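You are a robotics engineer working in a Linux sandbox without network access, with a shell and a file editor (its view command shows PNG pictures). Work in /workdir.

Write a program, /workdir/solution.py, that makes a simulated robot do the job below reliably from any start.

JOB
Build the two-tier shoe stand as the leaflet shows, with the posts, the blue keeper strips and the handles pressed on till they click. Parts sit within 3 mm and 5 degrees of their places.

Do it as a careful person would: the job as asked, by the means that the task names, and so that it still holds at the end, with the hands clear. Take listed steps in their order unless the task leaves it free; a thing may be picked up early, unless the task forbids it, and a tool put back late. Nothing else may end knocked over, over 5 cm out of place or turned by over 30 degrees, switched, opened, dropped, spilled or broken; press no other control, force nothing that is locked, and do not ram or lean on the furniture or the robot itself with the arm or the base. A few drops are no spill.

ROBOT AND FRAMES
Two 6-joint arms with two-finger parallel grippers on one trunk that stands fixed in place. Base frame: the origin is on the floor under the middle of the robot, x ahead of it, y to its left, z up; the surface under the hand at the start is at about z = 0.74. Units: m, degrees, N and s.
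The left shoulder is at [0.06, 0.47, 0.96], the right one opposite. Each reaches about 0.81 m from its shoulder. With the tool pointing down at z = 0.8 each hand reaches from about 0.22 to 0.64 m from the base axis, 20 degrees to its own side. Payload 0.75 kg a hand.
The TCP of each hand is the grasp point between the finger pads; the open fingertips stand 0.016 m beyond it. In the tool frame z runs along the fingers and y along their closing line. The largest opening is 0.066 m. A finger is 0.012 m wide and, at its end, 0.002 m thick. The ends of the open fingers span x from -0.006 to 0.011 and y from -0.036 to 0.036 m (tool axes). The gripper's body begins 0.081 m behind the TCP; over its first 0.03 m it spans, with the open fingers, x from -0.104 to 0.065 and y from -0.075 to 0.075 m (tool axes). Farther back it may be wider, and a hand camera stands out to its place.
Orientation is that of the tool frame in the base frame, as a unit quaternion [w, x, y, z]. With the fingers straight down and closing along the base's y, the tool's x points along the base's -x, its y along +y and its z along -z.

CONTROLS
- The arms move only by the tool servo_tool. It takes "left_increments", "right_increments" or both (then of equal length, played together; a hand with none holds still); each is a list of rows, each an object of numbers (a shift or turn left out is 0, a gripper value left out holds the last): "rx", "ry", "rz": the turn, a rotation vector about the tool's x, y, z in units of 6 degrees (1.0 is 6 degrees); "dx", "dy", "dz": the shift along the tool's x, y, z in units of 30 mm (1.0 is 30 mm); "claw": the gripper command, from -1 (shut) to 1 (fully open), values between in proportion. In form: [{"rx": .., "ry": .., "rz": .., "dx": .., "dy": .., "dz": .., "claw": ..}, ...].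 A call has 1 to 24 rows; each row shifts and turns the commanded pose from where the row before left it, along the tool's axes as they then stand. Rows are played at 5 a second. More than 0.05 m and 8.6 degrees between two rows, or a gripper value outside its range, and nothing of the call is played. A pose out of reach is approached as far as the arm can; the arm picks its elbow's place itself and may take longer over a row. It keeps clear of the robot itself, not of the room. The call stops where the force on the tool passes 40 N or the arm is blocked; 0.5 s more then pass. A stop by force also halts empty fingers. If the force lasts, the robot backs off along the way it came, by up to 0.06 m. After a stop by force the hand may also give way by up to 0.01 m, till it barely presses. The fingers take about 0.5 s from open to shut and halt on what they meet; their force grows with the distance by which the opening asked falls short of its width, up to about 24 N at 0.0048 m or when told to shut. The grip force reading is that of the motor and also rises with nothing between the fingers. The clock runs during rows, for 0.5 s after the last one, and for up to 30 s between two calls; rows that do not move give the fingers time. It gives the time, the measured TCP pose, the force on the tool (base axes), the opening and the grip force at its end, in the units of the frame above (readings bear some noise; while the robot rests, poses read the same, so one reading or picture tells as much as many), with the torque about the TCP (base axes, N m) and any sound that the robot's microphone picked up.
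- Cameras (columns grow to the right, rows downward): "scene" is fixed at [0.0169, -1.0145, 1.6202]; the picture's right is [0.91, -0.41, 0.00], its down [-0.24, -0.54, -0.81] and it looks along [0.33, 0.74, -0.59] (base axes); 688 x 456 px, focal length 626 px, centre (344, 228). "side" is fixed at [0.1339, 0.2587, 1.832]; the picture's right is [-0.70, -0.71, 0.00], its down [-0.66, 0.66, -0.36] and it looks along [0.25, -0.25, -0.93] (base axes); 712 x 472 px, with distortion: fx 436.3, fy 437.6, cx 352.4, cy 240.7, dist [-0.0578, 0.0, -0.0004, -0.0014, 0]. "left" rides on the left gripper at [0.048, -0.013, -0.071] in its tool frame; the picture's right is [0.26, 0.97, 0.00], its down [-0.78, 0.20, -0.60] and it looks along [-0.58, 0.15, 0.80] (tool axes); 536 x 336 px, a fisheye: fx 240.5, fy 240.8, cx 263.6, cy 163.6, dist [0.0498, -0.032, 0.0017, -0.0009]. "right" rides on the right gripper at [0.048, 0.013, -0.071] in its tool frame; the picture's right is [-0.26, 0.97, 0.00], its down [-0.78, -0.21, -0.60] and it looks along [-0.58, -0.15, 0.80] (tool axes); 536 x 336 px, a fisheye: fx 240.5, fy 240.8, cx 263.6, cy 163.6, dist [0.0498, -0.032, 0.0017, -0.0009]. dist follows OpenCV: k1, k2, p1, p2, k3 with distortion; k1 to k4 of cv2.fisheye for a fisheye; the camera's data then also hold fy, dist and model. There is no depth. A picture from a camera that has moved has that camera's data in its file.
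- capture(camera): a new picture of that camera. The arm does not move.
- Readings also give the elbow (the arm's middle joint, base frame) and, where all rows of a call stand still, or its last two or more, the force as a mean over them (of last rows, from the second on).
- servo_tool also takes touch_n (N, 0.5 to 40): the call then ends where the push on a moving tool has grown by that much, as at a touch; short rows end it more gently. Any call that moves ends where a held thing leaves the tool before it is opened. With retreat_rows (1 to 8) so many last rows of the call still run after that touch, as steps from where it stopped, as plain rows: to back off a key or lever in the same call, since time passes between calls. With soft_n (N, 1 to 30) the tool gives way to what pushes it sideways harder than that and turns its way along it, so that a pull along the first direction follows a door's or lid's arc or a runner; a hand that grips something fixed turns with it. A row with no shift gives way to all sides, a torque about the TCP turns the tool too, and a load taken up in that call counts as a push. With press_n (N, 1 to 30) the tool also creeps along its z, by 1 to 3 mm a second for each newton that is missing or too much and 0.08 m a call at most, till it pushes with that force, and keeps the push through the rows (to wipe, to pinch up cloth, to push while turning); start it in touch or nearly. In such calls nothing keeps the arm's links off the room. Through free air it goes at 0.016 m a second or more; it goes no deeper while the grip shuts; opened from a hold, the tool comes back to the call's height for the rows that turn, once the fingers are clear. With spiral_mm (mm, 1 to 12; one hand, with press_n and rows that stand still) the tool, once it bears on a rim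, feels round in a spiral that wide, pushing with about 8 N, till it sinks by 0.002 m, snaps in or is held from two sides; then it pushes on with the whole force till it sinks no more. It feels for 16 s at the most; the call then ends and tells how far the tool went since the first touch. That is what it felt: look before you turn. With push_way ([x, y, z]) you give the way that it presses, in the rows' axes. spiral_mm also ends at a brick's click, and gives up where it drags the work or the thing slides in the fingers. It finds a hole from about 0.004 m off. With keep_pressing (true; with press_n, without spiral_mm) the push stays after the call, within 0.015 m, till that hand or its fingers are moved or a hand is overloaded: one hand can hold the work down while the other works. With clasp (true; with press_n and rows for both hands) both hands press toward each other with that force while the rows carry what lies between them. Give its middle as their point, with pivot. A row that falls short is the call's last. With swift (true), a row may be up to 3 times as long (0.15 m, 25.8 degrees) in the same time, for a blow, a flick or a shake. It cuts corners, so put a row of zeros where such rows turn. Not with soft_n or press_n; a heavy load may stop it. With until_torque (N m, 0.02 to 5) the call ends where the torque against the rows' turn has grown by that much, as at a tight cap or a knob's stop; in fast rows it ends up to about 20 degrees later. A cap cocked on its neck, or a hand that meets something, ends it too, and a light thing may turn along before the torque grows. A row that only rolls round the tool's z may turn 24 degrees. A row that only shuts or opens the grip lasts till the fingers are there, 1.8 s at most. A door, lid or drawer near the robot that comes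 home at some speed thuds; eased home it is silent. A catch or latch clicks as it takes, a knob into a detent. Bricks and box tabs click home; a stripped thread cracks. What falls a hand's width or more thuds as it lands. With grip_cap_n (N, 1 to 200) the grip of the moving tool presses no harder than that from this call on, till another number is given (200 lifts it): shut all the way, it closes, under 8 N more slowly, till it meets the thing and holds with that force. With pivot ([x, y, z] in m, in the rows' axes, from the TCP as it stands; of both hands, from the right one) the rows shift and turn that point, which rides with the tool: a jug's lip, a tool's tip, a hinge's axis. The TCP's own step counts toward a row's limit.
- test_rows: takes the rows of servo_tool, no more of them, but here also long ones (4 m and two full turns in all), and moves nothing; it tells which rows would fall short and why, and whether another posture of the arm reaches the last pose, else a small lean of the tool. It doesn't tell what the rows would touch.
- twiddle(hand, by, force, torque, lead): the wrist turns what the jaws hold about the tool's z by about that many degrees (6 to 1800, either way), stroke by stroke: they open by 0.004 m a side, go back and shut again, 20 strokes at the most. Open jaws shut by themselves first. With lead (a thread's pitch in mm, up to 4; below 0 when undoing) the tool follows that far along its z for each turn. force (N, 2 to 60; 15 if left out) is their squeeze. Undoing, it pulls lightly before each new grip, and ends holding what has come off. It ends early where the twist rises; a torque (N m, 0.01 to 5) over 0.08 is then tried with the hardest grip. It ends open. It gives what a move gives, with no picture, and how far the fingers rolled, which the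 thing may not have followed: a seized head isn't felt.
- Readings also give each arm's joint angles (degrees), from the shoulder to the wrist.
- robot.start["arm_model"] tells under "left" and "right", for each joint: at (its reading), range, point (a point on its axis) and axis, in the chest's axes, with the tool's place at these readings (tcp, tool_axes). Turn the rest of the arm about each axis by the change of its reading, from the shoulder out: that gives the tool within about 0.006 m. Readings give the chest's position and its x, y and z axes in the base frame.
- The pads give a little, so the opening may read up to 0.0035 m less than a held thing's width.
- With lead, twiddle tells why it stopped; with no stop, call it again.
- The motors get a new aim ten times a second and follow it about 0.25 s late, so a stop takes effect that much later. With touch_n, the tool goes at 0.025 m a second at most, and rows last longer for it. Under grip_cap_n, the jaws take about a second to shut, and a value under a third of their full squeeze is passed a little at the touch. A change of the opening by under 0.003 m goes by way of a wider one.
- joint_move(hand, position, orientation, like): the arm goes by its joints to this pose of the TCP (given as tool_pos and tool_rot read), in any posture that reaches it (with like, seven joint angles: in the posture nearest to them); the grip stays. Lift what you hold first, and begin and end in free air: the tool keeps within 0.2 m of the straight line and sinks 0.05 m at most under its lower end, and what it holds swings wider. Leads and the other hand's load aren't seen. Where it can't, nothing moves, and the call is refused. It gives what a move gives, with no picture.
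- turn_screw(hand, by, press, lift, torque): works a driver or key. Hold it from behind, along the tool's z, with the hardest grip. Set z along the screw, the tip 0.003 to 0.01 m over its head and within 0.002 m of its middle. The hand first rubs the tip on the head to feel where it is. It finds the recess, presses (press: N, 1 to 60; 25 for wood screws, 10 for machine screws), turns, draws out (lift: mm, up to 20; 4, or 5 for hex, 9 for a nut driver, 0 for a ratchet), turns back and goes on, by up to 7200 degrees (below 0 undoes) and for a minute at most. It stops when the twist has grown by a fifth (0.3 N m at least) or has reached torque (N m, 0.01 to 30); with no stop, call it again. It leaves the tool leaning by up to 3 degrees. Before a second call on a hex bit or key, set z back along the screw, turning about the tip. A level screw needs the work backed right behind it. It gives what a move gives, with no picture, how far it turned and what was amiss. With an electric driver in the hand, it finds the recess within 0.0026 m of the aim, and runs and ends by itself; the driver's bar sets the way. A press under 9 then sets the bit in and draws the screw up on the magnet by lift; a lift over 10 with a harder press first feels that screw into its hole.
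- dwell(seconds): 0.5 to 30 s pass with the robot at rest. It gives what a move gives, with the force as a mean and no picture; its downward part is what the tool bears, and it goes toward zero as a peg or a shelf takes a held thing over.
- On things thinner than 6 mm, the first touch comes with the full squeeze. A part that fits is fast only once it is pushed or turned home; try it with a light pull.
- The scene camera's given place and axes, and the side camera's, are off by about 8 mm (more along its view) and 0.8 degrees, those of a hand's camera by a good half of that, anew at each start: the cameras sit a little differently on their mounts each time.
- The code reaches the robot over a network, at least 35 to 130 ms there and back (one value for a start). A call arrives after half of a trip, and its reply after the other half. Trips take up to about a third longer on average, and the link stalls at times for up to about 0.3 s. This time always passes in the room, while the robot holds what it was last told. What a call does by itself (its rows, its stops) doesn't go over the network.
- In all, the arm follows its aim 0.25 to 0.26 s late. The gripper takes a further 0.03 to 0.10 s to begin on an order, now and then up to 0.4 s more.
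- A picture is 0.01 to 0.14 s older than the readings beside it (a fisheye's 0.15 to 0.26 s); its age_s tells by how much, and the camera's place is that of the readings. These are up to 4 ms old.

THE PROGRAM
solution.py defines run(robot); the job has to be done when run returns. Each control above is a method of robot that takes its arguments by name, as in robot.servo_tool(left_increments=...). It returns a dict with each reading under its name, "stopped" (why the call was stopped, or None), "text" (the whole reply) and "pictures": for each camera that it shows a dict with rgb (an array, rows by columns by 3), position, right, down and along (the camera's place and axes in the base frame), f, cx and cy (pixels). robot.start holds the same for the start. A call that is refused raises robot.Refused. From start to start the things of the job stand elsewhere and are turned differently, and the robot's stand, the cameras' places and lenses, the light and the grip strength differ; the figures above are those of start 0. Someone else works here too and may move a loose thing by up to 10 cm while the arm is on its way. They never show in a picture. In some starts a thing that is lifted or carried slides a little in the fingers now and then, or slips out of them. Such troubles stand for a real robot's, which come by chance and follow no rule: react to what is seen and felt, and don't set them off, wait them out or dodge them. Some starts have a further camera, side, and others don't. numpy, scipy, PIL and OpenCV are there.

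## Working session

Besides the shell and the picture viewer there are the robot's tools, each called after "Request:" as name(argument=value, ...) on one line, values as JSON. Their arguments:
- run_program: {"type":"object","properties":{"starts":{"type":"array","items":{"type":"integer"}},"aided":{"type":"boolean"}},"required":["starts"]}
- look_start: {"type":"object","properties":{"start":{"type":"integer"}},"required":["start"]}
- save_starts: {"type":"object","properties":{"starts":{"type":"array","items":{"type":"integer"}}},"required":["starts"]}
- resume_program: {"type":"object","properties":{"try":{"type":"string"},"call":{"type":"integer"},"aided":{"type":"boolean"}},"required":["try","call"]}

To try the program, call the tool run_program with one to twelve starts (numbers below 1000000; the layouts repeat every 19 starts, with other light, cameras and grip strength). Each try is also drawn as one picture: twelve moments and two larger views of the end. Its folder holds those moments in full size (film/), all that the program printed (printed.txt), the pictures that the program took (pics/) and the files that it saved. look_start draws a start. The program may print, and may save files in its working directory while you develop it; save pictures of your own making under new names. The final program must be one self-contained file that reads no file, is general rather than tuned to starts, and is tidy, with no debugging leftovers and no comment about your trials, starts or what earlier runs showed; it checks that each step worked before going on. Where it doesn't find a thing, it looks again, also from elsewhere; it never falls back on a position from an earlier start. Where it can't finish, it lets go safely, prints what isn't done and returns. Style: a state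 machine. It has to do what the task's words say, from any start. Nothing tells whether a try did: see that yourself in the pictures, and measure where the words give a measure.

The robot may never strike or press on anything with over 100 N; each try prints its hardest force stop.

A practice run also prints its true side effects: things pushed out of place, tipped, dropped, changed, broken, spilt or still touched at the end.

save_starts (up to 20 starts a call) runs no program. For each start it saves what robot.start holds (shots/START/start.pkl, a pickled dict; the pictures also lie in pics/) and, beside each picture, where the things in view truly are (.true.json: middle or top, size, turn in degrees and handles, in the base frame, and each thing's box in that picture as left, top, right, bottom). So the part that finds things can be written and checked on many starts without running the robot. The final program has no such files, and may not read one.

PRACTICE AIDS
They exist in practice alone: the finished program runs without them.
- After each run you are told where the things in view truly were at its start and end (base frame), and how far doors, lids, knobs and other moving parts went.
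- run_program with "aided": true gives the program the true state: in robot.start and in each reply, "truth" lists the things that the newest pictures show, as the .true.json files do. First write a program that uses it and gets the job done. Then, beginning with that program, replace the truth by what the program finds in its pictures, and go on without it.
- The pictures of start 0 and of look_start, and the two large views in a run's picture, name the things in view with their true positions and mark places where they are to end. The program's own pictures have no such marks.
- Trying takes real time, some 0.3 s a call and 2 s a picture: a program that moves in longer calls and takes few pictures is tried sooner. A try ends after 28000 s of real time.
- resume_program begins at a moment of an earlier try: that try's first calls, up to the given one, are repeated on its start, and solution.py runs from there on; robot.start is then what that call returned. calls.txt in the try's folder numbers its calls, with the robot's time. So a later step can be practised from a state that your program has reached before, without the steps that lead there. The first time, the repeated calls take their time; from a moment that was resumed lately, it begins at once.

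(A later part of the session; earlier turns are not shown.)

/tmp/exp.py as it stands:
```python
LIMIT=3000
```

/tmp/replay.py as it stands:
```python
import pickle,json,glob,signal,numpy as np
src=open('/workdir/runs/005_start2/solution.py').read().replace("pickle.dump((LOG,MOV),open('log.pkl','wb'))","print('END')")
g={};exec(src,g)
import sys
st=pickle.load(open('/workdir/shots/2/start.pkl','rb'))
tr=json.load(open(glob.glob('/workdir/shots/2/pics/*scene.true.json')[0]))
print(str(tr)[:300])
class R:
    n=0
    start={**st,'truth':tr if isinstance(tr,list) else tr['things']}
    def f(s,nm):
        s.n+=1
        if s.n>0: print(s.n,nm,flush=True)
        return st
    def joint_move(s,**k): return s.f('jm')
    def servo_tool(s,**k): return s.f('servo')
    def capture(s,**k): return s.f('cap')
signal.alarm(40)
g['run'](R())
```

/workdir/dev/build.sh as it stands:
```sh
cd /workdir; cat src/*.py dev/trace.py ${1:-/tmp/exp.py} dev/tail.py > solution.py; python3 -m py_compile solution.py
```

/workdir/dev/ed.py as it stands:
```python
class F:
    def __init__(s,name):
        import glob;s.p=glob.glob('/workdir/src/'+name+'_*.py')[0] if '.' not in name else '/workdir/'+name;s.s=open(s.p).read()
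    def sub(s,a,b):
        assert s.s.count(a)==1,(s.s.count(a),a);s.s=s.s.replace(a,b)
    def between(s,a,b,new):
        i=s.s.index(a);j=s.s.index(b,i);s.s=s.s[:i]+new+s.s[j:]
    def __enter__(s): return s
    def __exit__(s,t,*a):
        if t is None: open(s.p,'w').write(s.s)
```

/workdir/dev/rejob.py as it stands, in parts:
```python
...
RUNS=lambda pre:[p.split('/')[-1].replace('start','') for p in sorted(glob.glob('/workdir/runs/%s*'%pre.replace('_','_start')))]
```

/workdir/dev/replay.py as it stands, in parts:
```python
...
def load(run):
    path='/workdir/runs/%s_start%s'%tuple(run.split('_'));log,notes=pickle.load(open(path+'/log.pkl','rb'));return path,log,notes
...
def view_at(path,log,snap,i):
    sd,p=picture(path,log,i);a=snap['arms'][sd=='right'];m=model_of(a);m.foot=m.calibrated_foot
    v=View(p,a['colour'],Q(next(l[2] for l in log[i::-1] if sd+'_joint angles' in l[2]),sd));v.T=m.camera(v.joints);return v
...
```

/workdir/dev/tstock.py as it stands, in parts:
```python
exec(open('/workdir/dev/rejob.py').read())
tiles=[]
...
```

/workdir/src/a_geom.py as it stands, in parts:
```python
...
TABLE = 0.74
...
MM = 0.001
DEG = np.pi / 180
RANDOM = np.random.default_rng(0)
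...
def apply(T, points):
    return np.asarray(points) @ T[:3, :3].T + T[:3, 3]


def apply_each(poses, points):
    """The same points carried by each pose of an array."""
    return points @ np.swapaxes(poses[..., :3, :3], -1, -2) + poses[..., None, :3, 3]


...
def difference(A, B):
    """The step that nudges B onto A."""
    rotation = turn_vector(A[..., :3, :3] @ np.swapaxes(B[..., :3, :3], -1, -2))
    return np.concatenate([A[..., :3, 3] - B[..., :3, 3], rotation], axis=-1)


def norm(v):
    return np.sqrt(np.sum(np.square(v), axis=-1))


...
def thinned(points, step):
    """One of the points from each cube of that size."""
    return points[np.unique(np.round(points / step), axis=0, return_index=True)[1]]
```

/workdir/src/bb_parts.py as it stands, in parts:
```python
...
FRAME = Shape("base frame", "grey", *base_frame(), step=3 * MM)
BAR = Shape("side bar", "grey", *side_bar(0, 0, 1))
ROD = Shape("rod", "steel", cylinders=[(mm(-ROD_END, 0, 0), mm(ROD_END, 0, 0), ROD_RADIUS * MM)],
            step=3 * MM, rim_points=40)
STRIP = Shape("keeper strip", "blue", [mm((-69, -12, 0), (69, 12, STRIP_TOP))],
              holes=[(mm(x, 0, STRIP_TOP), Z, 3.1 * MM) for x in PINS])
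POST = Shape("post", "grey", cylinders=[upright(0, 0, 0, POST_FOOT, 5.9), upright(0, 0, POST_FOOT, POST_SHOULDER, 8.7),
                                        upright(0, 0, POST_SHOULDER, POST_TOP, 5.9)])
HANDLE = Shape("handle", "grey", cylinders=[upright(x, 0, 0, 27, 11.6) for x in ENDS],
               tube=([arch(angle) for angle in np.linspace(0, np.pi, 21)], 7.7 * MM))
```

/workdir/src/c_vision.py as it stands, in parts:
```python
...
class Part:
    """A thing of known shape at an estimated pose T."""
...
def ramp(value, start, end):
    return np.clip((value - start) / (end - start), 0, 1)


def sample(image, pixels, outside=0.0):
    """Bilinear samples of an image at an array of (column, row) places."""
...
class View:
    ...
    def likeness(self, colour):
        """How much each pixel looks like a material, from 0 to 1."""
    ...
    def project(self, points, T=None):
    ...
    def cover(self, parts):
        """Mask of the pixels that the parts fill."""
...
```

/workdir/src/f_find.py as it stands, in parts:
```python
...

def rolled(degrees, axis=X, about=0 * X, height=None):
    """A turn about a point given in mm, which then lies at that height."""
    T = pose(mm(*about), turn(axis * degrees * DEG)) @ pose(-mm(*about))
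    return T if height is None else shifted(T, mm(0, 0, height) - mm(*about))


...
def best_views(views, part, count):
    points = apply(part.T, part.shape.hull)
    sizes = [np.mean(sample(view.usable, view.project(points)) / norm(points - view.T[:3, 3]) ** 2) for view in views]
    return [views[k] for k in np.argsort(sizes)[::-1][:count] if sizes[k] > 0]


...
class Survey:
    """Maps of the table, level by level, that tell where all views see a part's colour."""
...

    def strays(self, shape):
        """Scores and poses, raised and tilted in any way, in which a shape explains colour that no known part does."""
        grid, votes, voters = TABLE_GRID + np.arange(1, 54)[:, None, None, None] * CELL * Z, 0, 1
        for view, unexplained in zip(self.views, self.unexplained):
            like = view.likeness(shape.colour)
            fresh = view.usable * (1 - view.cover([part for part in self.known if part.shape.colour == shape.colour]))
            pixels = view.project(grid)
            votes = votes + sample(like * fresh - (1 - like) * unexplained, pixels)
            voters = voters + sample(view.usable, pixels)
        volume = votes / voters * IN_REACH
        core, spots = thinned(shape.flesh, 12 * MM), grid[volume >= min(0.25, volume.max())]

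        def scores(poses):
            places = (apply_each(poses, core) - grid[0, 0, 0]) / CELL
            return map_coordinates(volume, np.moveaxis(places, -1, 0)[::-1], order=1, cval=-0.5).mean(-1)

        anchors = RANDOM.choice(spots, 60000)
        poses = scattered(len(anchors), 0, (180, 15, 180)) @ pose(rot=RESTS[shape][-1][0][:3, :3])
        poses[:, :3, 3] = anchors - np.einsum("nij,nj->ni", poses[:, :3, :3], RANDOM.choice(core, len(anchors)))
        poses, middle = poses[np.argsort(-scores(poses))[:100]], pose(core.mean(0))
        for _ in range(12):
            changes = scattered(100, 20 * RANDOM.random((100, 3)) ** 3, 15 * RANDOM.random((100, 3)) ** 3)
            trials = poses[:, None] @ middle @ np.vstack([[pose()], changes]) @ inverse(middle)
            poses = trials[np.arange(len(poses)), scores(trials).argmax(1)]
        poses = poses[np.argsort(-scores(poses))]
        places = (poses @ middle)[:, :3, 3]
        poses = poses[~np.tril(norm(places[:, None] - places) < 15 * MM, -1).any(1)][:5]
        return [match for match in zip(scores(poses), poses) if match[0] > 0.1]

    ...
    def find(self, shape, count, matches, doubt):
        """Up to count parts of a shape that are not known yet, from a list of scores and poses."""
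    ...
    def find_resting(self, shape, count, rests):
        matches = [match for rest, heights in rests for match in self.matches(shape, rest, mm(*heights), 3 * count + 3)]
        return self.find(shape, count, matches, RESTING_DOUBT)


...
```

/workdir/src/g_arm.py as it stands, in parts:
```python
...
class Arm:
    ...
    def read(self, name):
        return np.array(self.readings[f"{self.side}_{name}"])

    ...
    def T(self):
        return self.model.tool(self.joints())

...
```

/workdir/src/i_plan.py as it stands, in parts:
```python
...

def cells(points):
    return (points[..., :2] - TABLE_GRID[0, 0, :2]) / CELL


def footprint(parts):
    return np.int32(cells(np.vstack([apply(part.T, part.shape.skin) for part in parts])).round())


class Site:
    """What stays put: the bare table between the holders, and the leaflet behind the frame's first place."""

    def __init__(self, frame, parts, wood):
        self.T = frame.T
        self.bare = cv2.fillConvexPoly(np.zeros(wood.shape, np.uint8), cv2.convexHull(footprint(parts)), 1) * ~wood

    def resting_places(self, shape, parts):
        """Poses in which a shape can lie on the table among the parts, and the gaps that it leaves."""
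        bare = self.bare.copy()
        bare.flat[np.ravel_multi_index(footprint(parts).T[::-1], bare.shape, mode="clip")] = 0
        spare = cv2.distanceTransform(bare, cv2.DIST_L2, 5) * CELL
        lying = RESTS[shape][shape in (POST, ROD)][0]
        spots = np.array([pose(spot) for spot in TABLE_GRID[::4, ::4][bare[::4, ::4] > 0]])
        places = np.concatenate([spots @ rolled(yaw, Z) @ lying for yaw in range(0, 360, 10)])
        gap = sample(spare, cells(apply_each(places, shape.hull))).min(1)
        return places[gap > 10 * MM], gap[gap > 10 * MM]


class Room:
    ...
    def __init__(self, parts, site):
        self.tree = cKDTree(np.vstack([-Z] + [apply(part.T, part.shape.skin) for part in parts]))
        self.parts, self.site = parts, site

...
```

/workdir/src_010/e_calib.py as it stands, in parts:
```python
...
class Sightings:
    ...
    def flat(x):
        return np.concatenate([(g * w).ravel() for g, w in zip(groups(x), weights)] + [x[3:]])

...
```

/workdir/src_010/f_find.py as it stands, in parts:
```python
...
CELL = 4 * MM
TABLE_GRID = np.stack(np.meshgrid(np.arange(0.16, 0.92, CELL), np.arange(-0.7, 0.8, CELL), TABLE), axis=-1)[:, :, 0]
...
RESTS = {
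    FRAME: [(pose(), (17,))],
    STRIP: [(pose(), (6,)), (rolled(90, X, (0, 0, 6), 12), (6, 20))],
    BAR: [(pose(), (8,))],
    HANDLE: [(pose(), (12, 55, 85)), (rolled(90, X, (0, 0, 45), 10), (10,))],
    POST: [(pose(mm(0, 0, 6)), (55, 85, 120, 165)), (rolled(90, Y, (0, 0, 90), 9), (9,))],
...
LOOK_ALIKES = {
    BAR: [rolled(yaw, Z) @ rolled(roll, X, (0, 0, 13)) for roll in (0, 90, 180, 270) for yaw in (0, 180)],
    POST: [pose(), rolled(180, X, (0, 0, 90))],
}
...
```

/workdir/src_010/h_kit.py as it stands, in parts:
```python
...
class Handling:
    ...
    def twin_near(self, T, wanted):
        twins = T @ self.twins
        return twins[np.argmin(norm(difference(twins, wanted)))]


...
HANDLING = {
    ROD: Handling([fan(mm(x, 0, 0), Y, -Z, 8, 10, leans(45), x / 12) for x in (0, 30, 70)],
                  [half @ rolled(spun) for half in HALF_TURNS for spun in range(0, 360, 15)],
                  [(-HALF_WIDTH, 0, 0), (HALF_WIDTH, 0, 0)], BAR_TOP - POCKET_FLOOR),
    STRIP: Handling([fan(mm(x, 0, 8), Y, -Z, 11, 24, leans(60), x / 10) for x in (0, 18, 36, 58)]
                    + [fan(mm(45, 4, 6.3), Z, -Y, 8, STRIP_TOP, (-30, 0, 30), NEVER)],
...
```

```bash
cd /workdir; export OMP_NUM_THREADS=1 OPENBLAS_NUM_THREADS=1; python3 - <<'E'
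exec(open('dev/ed.py').read())
with F('f') as f:
    f.between('    def strays(self, shape):','        anchors = RANDOM.choice','''    def relief(self):
        """How high the holders and the known parts may reach at each place of the table."""
        top = np.full(TABLE_GRID.shape[:2], TABLE + 20 * MM, np.float32)
        points = skins(self.known)
        np.maximum.at(top.reshape(-1), cell_numbers(points), points[:, 2])
        return cv2.dilate(top, np.ones((5, 5)))

    def strays(self, shape):
        """Scores and poses, propped up in any way, in which a shape explains colour that no known part does."""
        grid, votes, voters = TABLE_GRID + np.arange(1, 54)[:, None, None, None] * CELL * Z, 0, 1
        for view, unexplained in zip(self.views, self.unexplained):
            like = view.likeness(shape.colour)
            fresh = like * view.usable * (1 - view.cover([p for p in self.known if p.shape.colour == shape.colour]))
            slender = fresh * ramp(cv2.dilate(cv2.blur(fresh, (61, 61)), np.ones((41, 41))), 0.6, 0.4)
            pixels = view.project(grid)
            votes = votes + sample(slender - (1 - like) * unexplained, pixels)
            voters = voters + sample(view.usable, pixels)
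        volume, top = votes / voters * IN_REACH, self.relief()
        core, spots = thinned(shape.flesh, 12 * MM), grid[volume >= min(0.25, volume.max())]
        core = core[np.argsort(core[:, np.ptp(core, axis=0).argmax()])]

        def scores(poses):
            points = apply_each(poses, core)
            halves = np.array_split(points[..., 2] - sample(top, cells(points)), 2, axis=-1)
            unborne = ramp(np.max([half.min(-1) for half in halves], axis=0), 10 * MM, 100 * MM)
            places = np.moveaxis((points - grid[0, 0, 0]) / CELL, -1, 0)[::-1]
            return map_coordinates(volume, places, order=1, cval=-0.5).mean(-1) - unborne

''')
    f.sub('''def rolled(degrees,''','''def cells(points):
    return (points[..., :2] - TABLE_GRID[0, 0, :2]) / CELL


def cell_numbers(points):
    return np.ravel_multi_index(np.int32(cells(points).round()).T[::-1], TABLE_GRID.shape[:2], mode="clip")


def skins(parts):
    return np.vstack([apply(part.T, part.shape.skin) for part in parts])


def rolled(degrees,''')
with F('i') as f:
    f.between('def cells(points):','class Site:','')
    f.sub('''        self.bare = cv2.fillConvexPoly(np.zeros(wood.shape, np.uint8), cv2.convexHull(footprint(parts)), 1) * ~wood''','''        outline = cv2.convexHull(np.int32(cells(skins(parts))))
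        self.bare = cv2.fillConvexPoly(np.zeros(wood.shape, np.uint8), outline, 1) * ~wood''')
    f.sub('''bare.flat[np.ravel_multi_index(footprint(parts).T[::-1], bare.shape, mode="clip")] = 0''','''bare.flat[cell_numbers(skins(parts))] = 0''')
    f.sub('''        self.tree = cKDTree(np.vstack([-Z] + [apply(part.T, part.shape.skin) for part in parts]))
        self.parts, self.site = parts, site''','''        self.parts, self.site, self.tree = parts, site, cKDTree(skins(parts))''')
E
time V=1 python3 dev/tstock.py 010_75 62 136
```

```text
010_75 63 5 True 21 [('rod', [473.0, 251.0, 757.0], [-0.0, -0.63, -0.78])] 21s
    stock rod [462. 247. 800.] 381 0.46 159
    stock post [ 316. -268.  746.] 64 0.64 44
    stock post [ 324. -323.  746.] 41 0.56 25
    score 0.55
    stock rod [473. 251. 757.] 822 0.87 571
    known 21
010_75 137 5 True 21 [('rod', [512.0, 148.0, 769.0], [-0.14, -0.09, -0.99])] 17s
    stock rod [506.  86. 857.] 239 0.34 28
    stock post [ 314. -268.  746.] 5 0.4 -11
    score 0.58
    stock rod [512. 148. 769.] 750 0.92 538
    known 21
real	0m38.877s
user	0m37.263s
sys	0m2.743s
```

```bash
cd /workdir; export OMP_NUM_THREADS=1 OPENBLAS_NUM_THREADS=1; cat > dev/tsurvey.py <<'E'
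exec(open('/workdir/dev/rejob.py').read())
for run in RUNS(sys.argv[1]):
    path,log,notes=load(run);s=notes[0][2];t=time.time()
    views=[view_at(path,log,s,i) for i in range(3,notes[0][0]) if log[i][0]=='capture'];L=[]
    trace=lambda*a:L.append(a)
    sv=Survey(views,[Part(FRAME,s['parts'][0][1])]);out=[]
    for shape,n in((STRIP,4),(POST,4),(HANDLE,2),(BAR,2),(ROD,8))[int(os.environ.get('FIRST',0)):]:
        L.clear();f=sv.find_resting(shape,n+int(os.environ.get('MORE',0)),RESTS[shape][:1]);sc=[a[1] for a in L if a[0]=='score']
        old=[T[:3,3] for nm,T in s['parts'] if nm==shape.name]
        d=[norm(np.array(old)-p.T[:3,3]).min()/MM for p in f]
        st=[a for a in L if a[0]=='stock'];k=len(LOOK_ALIKES.get(shape,[0]));g=[sorted(st[i:i+k],key=lambda a:-a[5]) for i in range(0,len(st),k)]
        out.append('%s %d/%d sc%.2f sh%.2f d%.0f up%.2f'%(shape.name[-4:],len(f),len(sc),sc[-1],min(x[0][4] for x in g),max(d),min(p.T[2,2] for p in f))+(' alt%.2f'%max(x[1][5]/max(x[0][5],1) for x in g) if k>1 else ''))
    print(run,' | '.join(out),'%.0fs'%(time.time()-t),flush=True)
    if os.environ.get('STRAY'):
        out=[];t=time.time()
        for shape in HANDLING:
            p=[p for p in sv.known if p.shape is shape][-1];s2=Survey(best_views(views,p,5),[q for q in sv.known if q is not p]);L.clear()
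            f=s2.find(shape,1,s2.strays(shape),STRAY_DOUBT)
            out.append(shape.name[-4:]+' '+str([a[1] for a in L if a[0]=='score']).replace('np.float64','')+(str(np.round(difference(HANDLING[shape].twin_near(f[0].T,p.T),p.T)/np.repeat([MM,DEG],3)).astype(int).tolist()) if f else ' none'))
        print('    ',' | '.join(out),'%.0fs'%(time.time()-t),flush=True)
E
(STRAY=1 python3 dev/tsurvey.py 010 > /tmp/s10.txt 2>&1 &) ; STRAY=1 timeout 570 python3 dev/tsurvey.py 009 > /tmp/s09.txt 2>&1; cat /tmp/s10.txt /tmp/s09.txt
```

```text
010_57 trip 4/4 sc0.83 sh0.98 d0 up1.00 alt0.86 | post 4/4 sc0.47 sh0.70 d0 up1.00 alt0.50 | ndle 2/2 sc0.58 sh0.96 d0 up1.00 |  bar 2/2 sc0.67 sh0.97 d0 up1.00 alt0.86 | rod 8/8 sc0.44 sh0.90 d0 up1.00 35s
     rod [(0.63)][0, 0, 0, 5, 0, 0] | trip [(0.76)][0, 0, 1, 0, -1, 0] | post [(0.15), (0.15), (0.15), (0.14), (0.14)] none |  bar [(0.75)][0, 0, 0, 0, 0, 0] | ndle [(0.56)][0, 0, 0, 0, 0, 0] 44s
010_58 trip 4/4 sc0.82 sh0.97 d0 up1.00 alt0.87 | post 4/4 sc0.43 sh0.73 d0 up1.00 alt0.47 | ndle 2/2 sc0.53 sh0.93 d0 up1.00 |  bar 2/2 sc0.67 sh0.99 d0 up1.00 alt0.84 | rod 8/8 sc0.42 sh0.79 d31 up1.00 34s
     rod [(0.61), (0.6), (0.57), (0.53)][0, 0, 0, -5, 0, 0] | trip [(0.73)][0, 0, 1, 0, -1, 0] | post [(0.16), (0.16), (0.16), (0.16)] none |  bar [(0.74)][0, 0, 0, -1, 0, 0] | ndle [(0.42)][0, 0, 0, 0, 0, 0] 43s
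010_61 trip 4/4 sc0.72 sh0.95 d0 up1.00 alt0.90 | post 4/4 sc0.43 sh0.65 d0 up1.00 alt0.52 | ndle 2/2 sc0.56 sh0.89 d0 up1.00 |  bar 2/2 sc0.70 sh0.98 d0 up1.00 alt0.83 | rod 8/11 sc0.32 sh0.04 d1 up1.00 41s
     rod [(0.61)][0, 0, 0, 3, 0, 0] | trip [(0.76)][0, 0, 1, 0, -1, 0] | post [(0.24), (0.23), (0.22), (0.21)] none |  bar [(0.65)][0, 0, 0, 0, 0, 0] | ndle [(0.45)][0, 0, 0, 0, 0, 0] 45s
010_62 trip 4/4 sc0.80 sh0.89 d0 up1.00 alt0.86 | post 4/4 sc0.46 sh0.68 d0 up1.00 alt0.50 | ndle 2/2 sc0.54 sh0.98 d0 up1.00 |  bar 2/2 sc0.71 sh0.91 d0 up1.00 alt0.83 | rod 8/8 sc0.41 sh0.78 d31 up1.00 37s
     rod [(0.6)][0, 0, -1, -6, 0, 0] | trip [(0.78)][0, 0, 1, 0, -2, 0] | post [(0.28), (0.18), (0.18), (0.18)] none |  bar [(0.69)][0, 0, 0, 1, 0, 0] | ndle [(0.45)][0, 0, 0, 0, 0, 0] 46s
010_69 trip 4/4 sc0.81 sh0.95 d0 up1.00 alt0.86 | post 4/4 sc0.40 sh0.65 d0 up1.00 alt0.66 | ndle 2/2 sc0.52 sh0.94 d0 up1.00 |  bar 2/2 sc0.68 sh0.94 d1 up1.00 alt0.79 | rod 8/8 sc0.43 sh0.91 d1 up1.00 37s
     rod [(0.58)][0, 0, 0, -2, 0, 0] | trip [(0.72)][0, 0, 1, 0, -1, 0] | post [(0.26), (0.24), (0.24), (0.21), (0.2)] none |  bar [(0.68)][0, 0, -1, 0, 0, 0] | ndle [(0.46)][0, 0, 1, 0, 0, 0] 44s
010_73 trip 4/4 sc0.79 sh0.91 d0 up1.00 alt0.87 | post 4/4 sc0.46 sh0.64 d0 up1.00 alt0.52 | ndle 2/2 sc0.54 sh0.95 d0 up1.00 |  bar 2/2 sc0.67 sh0.98 d0 up1.00 alt0.84 | rod 8/8 sc0.48 sh0.91 d1 up1.00 35s
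     rod [(0.59)][0, 0, -1, -2, 0, 0] | trip [(0.73)][0, 0, 0, 0, -2, 0] | post [(0.28), (0.19), (0.14)] none |  bar [(0.74)][0, 0, 0, 0, 0, 0] | ndle [(0.44)][0, 0, 0, 0, 0, 0] 44s
010_74 trip 4/4 sc0.81 sh0.99 d0 up1.00 alt0.86 | post 4/4 sc0.39 sh0.63 d0 up1.00 alt0.47 | ndle 2/2 sc0.56 sh0.96 d0 up1.00 |  bar 2/2 sc0.68 sh0.97 d0 up1.00 alt0.87 | rod 8/8 sc0.46 sh0.95 d0 up1.00 36s
     rod [(0.57)][0, 0, -1, -1, 0, 0] | trip [(0.81)][0, 0, 0, 0, 0, 0] | post [(0.2), (0.17), (0.13), (0.13)] none |  bar [(0.74)][0, 0, 0, 0, 0, 0] | ndle [] none 42s
009_40 trip 4/4 sc0.83 sh0.96 d0 up1.00 alt0.87 | post 4/4 sc0.41 sh0.67 d0 up1.00 alt0.54 | ndle 2/2 sc0.47 sh0.86 d0 up1.00 |  bar 2/2 sc0.55 sh0.86 d0 up1.00 alt0.84 | rod 8/8 sc0.43 sh0.82 d1 up1.00 36s
     rod [(0.62)][0, 0, 0, 7, -1, 0] | trip [(0.77)][0, 0, 0, 0, -1, 0] | post [(0.25), (0.24), (0.22), (0.18), (0.16)] none |  bar [(0.63)][0, 0, -1, 0, 0, 0] | ndle [(0.39)][0, 0, 0, 0, 0, 0] 44s
009_42 trip 4/4 sc0.75 sh0.89 d0 up1.00 alt0.87 | post 4/4 sc0.42 sh0.67 d0 up1.00 alt0.53 | ndle 2/2 sc0.59 sh0.88 d0 up1.00 |  bar 2/2 sc0.70 sh0.98 d0 up1.00 alt0.83 | rod 8/9 sc0.37 sh0.03 d1 up1.00 34s
     rod [(0.5)][0, 1, -1, 2, 0, 0] | trip [(0.69)][0, 0, 0, 0, 0, 0] | post [(0.27), (0.22), (0.22), (0.21), (0.17)] none |  bar [(0.66)][0, 0, 1, 0, 0, 0] | ndle [(0.5)][0, 0, 0, 0, 0, 0] 42s
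009_45 trip 4/4 sc0.82 sh0.98 d0 up1.00 alt0.86 | post 4/4 sc0.43 sh0.67 d0 up1.00 alt0.45 | ndle 2/2 sc0.60 sh0.89 d1 up1.00 |  bar 2/2 sc0.70 sh0.97 d0 up1.00 alt0.90 | rod 8/8 sc0.36 sh0.86 d1 up1.00 34s
     rod [(0.58)][0, 0, 0, -7, 0, 0] | trip [(0.78)][0, 0, 1, 0, -2, 0] | post [(0.29), (0.29), (0.25), (0.24), (0.21)] none |  bar [(0.68)][0, 0, 1, 0, 0, 0] | ndle [(0.47)][0, 0, 0, 0, 0, 0] 44s
009_46 trip 4/4 sc0.85 sh0.97 d0 up1.00 alt0.86 | post 4/4 sc0.45 sh0.72 d0 up1.00 alt0.55 | ndle 2/2 sc0.48 sh0.95 d1 up1.00 |  bar 2/2 sc0.69 sh0.99 d0 up1.00 alt0.83 | rod 8/8 sc0.46 sh0.86 d1 up1.00 35s
     rod [(0.64)][0, 1, -1, 5, 0, 0] | trip [(0.67)][0, 0, 0, 0, -1, 0] | post [(0.2), (0.2), (0.17), (0.16), (0.16)] none |  bar [(0.76)][0, 0, 0, 0, 0, 0] | ndle [(0.44)][0, 0, 0, 0, 0, 0] 48s
009_47 trip 4/4 sc0.74 sh0.89 d0 up1.00 alt0.87 | post 4/4 sc0.45 sh0.75 d0 up1.00 alt0.56 | ndle 2/2 sc0.59 sh0.94 d0 up1.00 |  bar 2/2 sc0.72 sh0.99 d0 up1.00 alt0.84 | rod 8/10 sc0.33 sh0.06 d0 up1.00 40s
     rod [(0.44)][1, 2, -3, -1, 0, 0] | trip [(0.7)][0, 0, 0, 0, 0, 0] | post [(0.16), (0.13), (0.13), (0.13)] none |  bar [(0.77)][0, 0, 1, 0, 0, 0] | ndle [(0.53)][0, 0, 0, 0, 0, 0] 44s
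009_48 trip 4/4 sc0.77 sh0.98 d0 up1.00 alt0.87 | post 4/4 sc0.44 sh0.61 d0 up1.00 alt0.58 | ndle 2/2 sc0.58 sh0.88 d0 up1.00 |  bar 2/2 sc0.73 sh0.96 d0 up1.00 alt0.86 | rod 8/8 sc0.39 sh0.74 d1 up1.00 36s
     rod [(0.62)][0, 0, -1, 6, 0, 0] | trip [(0.76)][0, 0, 1, 0, 0, 0] | post [(0.3), (0.29), (0.16)] none |  bar [(0.67)][0, 0, 0, 0, 0, 0] | ndle [(0.39)][0, 0, 0, 0, 0, 0] 43s
009_51 trip 4/4 sc0.82 sh0.98 d0 up1.00 alt0.86 | post 4/4 sc0.44 sh0.64 d0 up1.00 alt0.49 | ndle 2/2 sc0.50 sh0.97 d0 up1.00 |  bar 2/2 sc0.64 sh0.98 d0 up1.00 alt0.80 | rod 8/8 sc0.49 sh0.87 d1 up1.00 37s
     rod [(0.62)][0, 0, -1, 3, 0, 0] | trip [(0.73)][0, 0, 1, 0, -1, 0] | post [(0.18), (0.18), (0.16), (0.16)] none |  bar [(0.74)][0, 0, -1, 0, 0, 0] | ndle [(0.49)][0, 0, 1, 0, 0, 0] 43s
```

```bash
cd /workdir; export OMP_NUM_THREADS=1 OPENBLAS_NUM_THREADS=1; pkill -f tsurvey; (timeout 550 python3 dev/mock.py 23 48 > /tmp/m1.txt 2>&1 &); timeout 550 python3 dev/mock.py 25 42 > /tmp/m2.txt 2>&1; sleep 5; tail -n 20 /tmp/m1.txt /tmp/m2.txt
```

```text
==> /tmp/m1.txt <==
The shoe stand is built.
23 rows 2814 calls 381 cpu 83
The shoe stand is built.
48 rows 3415 calls 424 cpu 77

==> /tmp/m2.txt <==
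The shoe stand is built.
25 rows 3080 calls 411 cpu 98
The shoe stand is built.
42 rows 3012 calls 399 cpu 81
```

```bash
cd /workdir; echo "LIMIT=5400" > /tmp/exp.py; sh dev/build.sh; rm -rf src_011; cp -r src src_011; wc -l solution.py
```

```text
2150 solution.py
```

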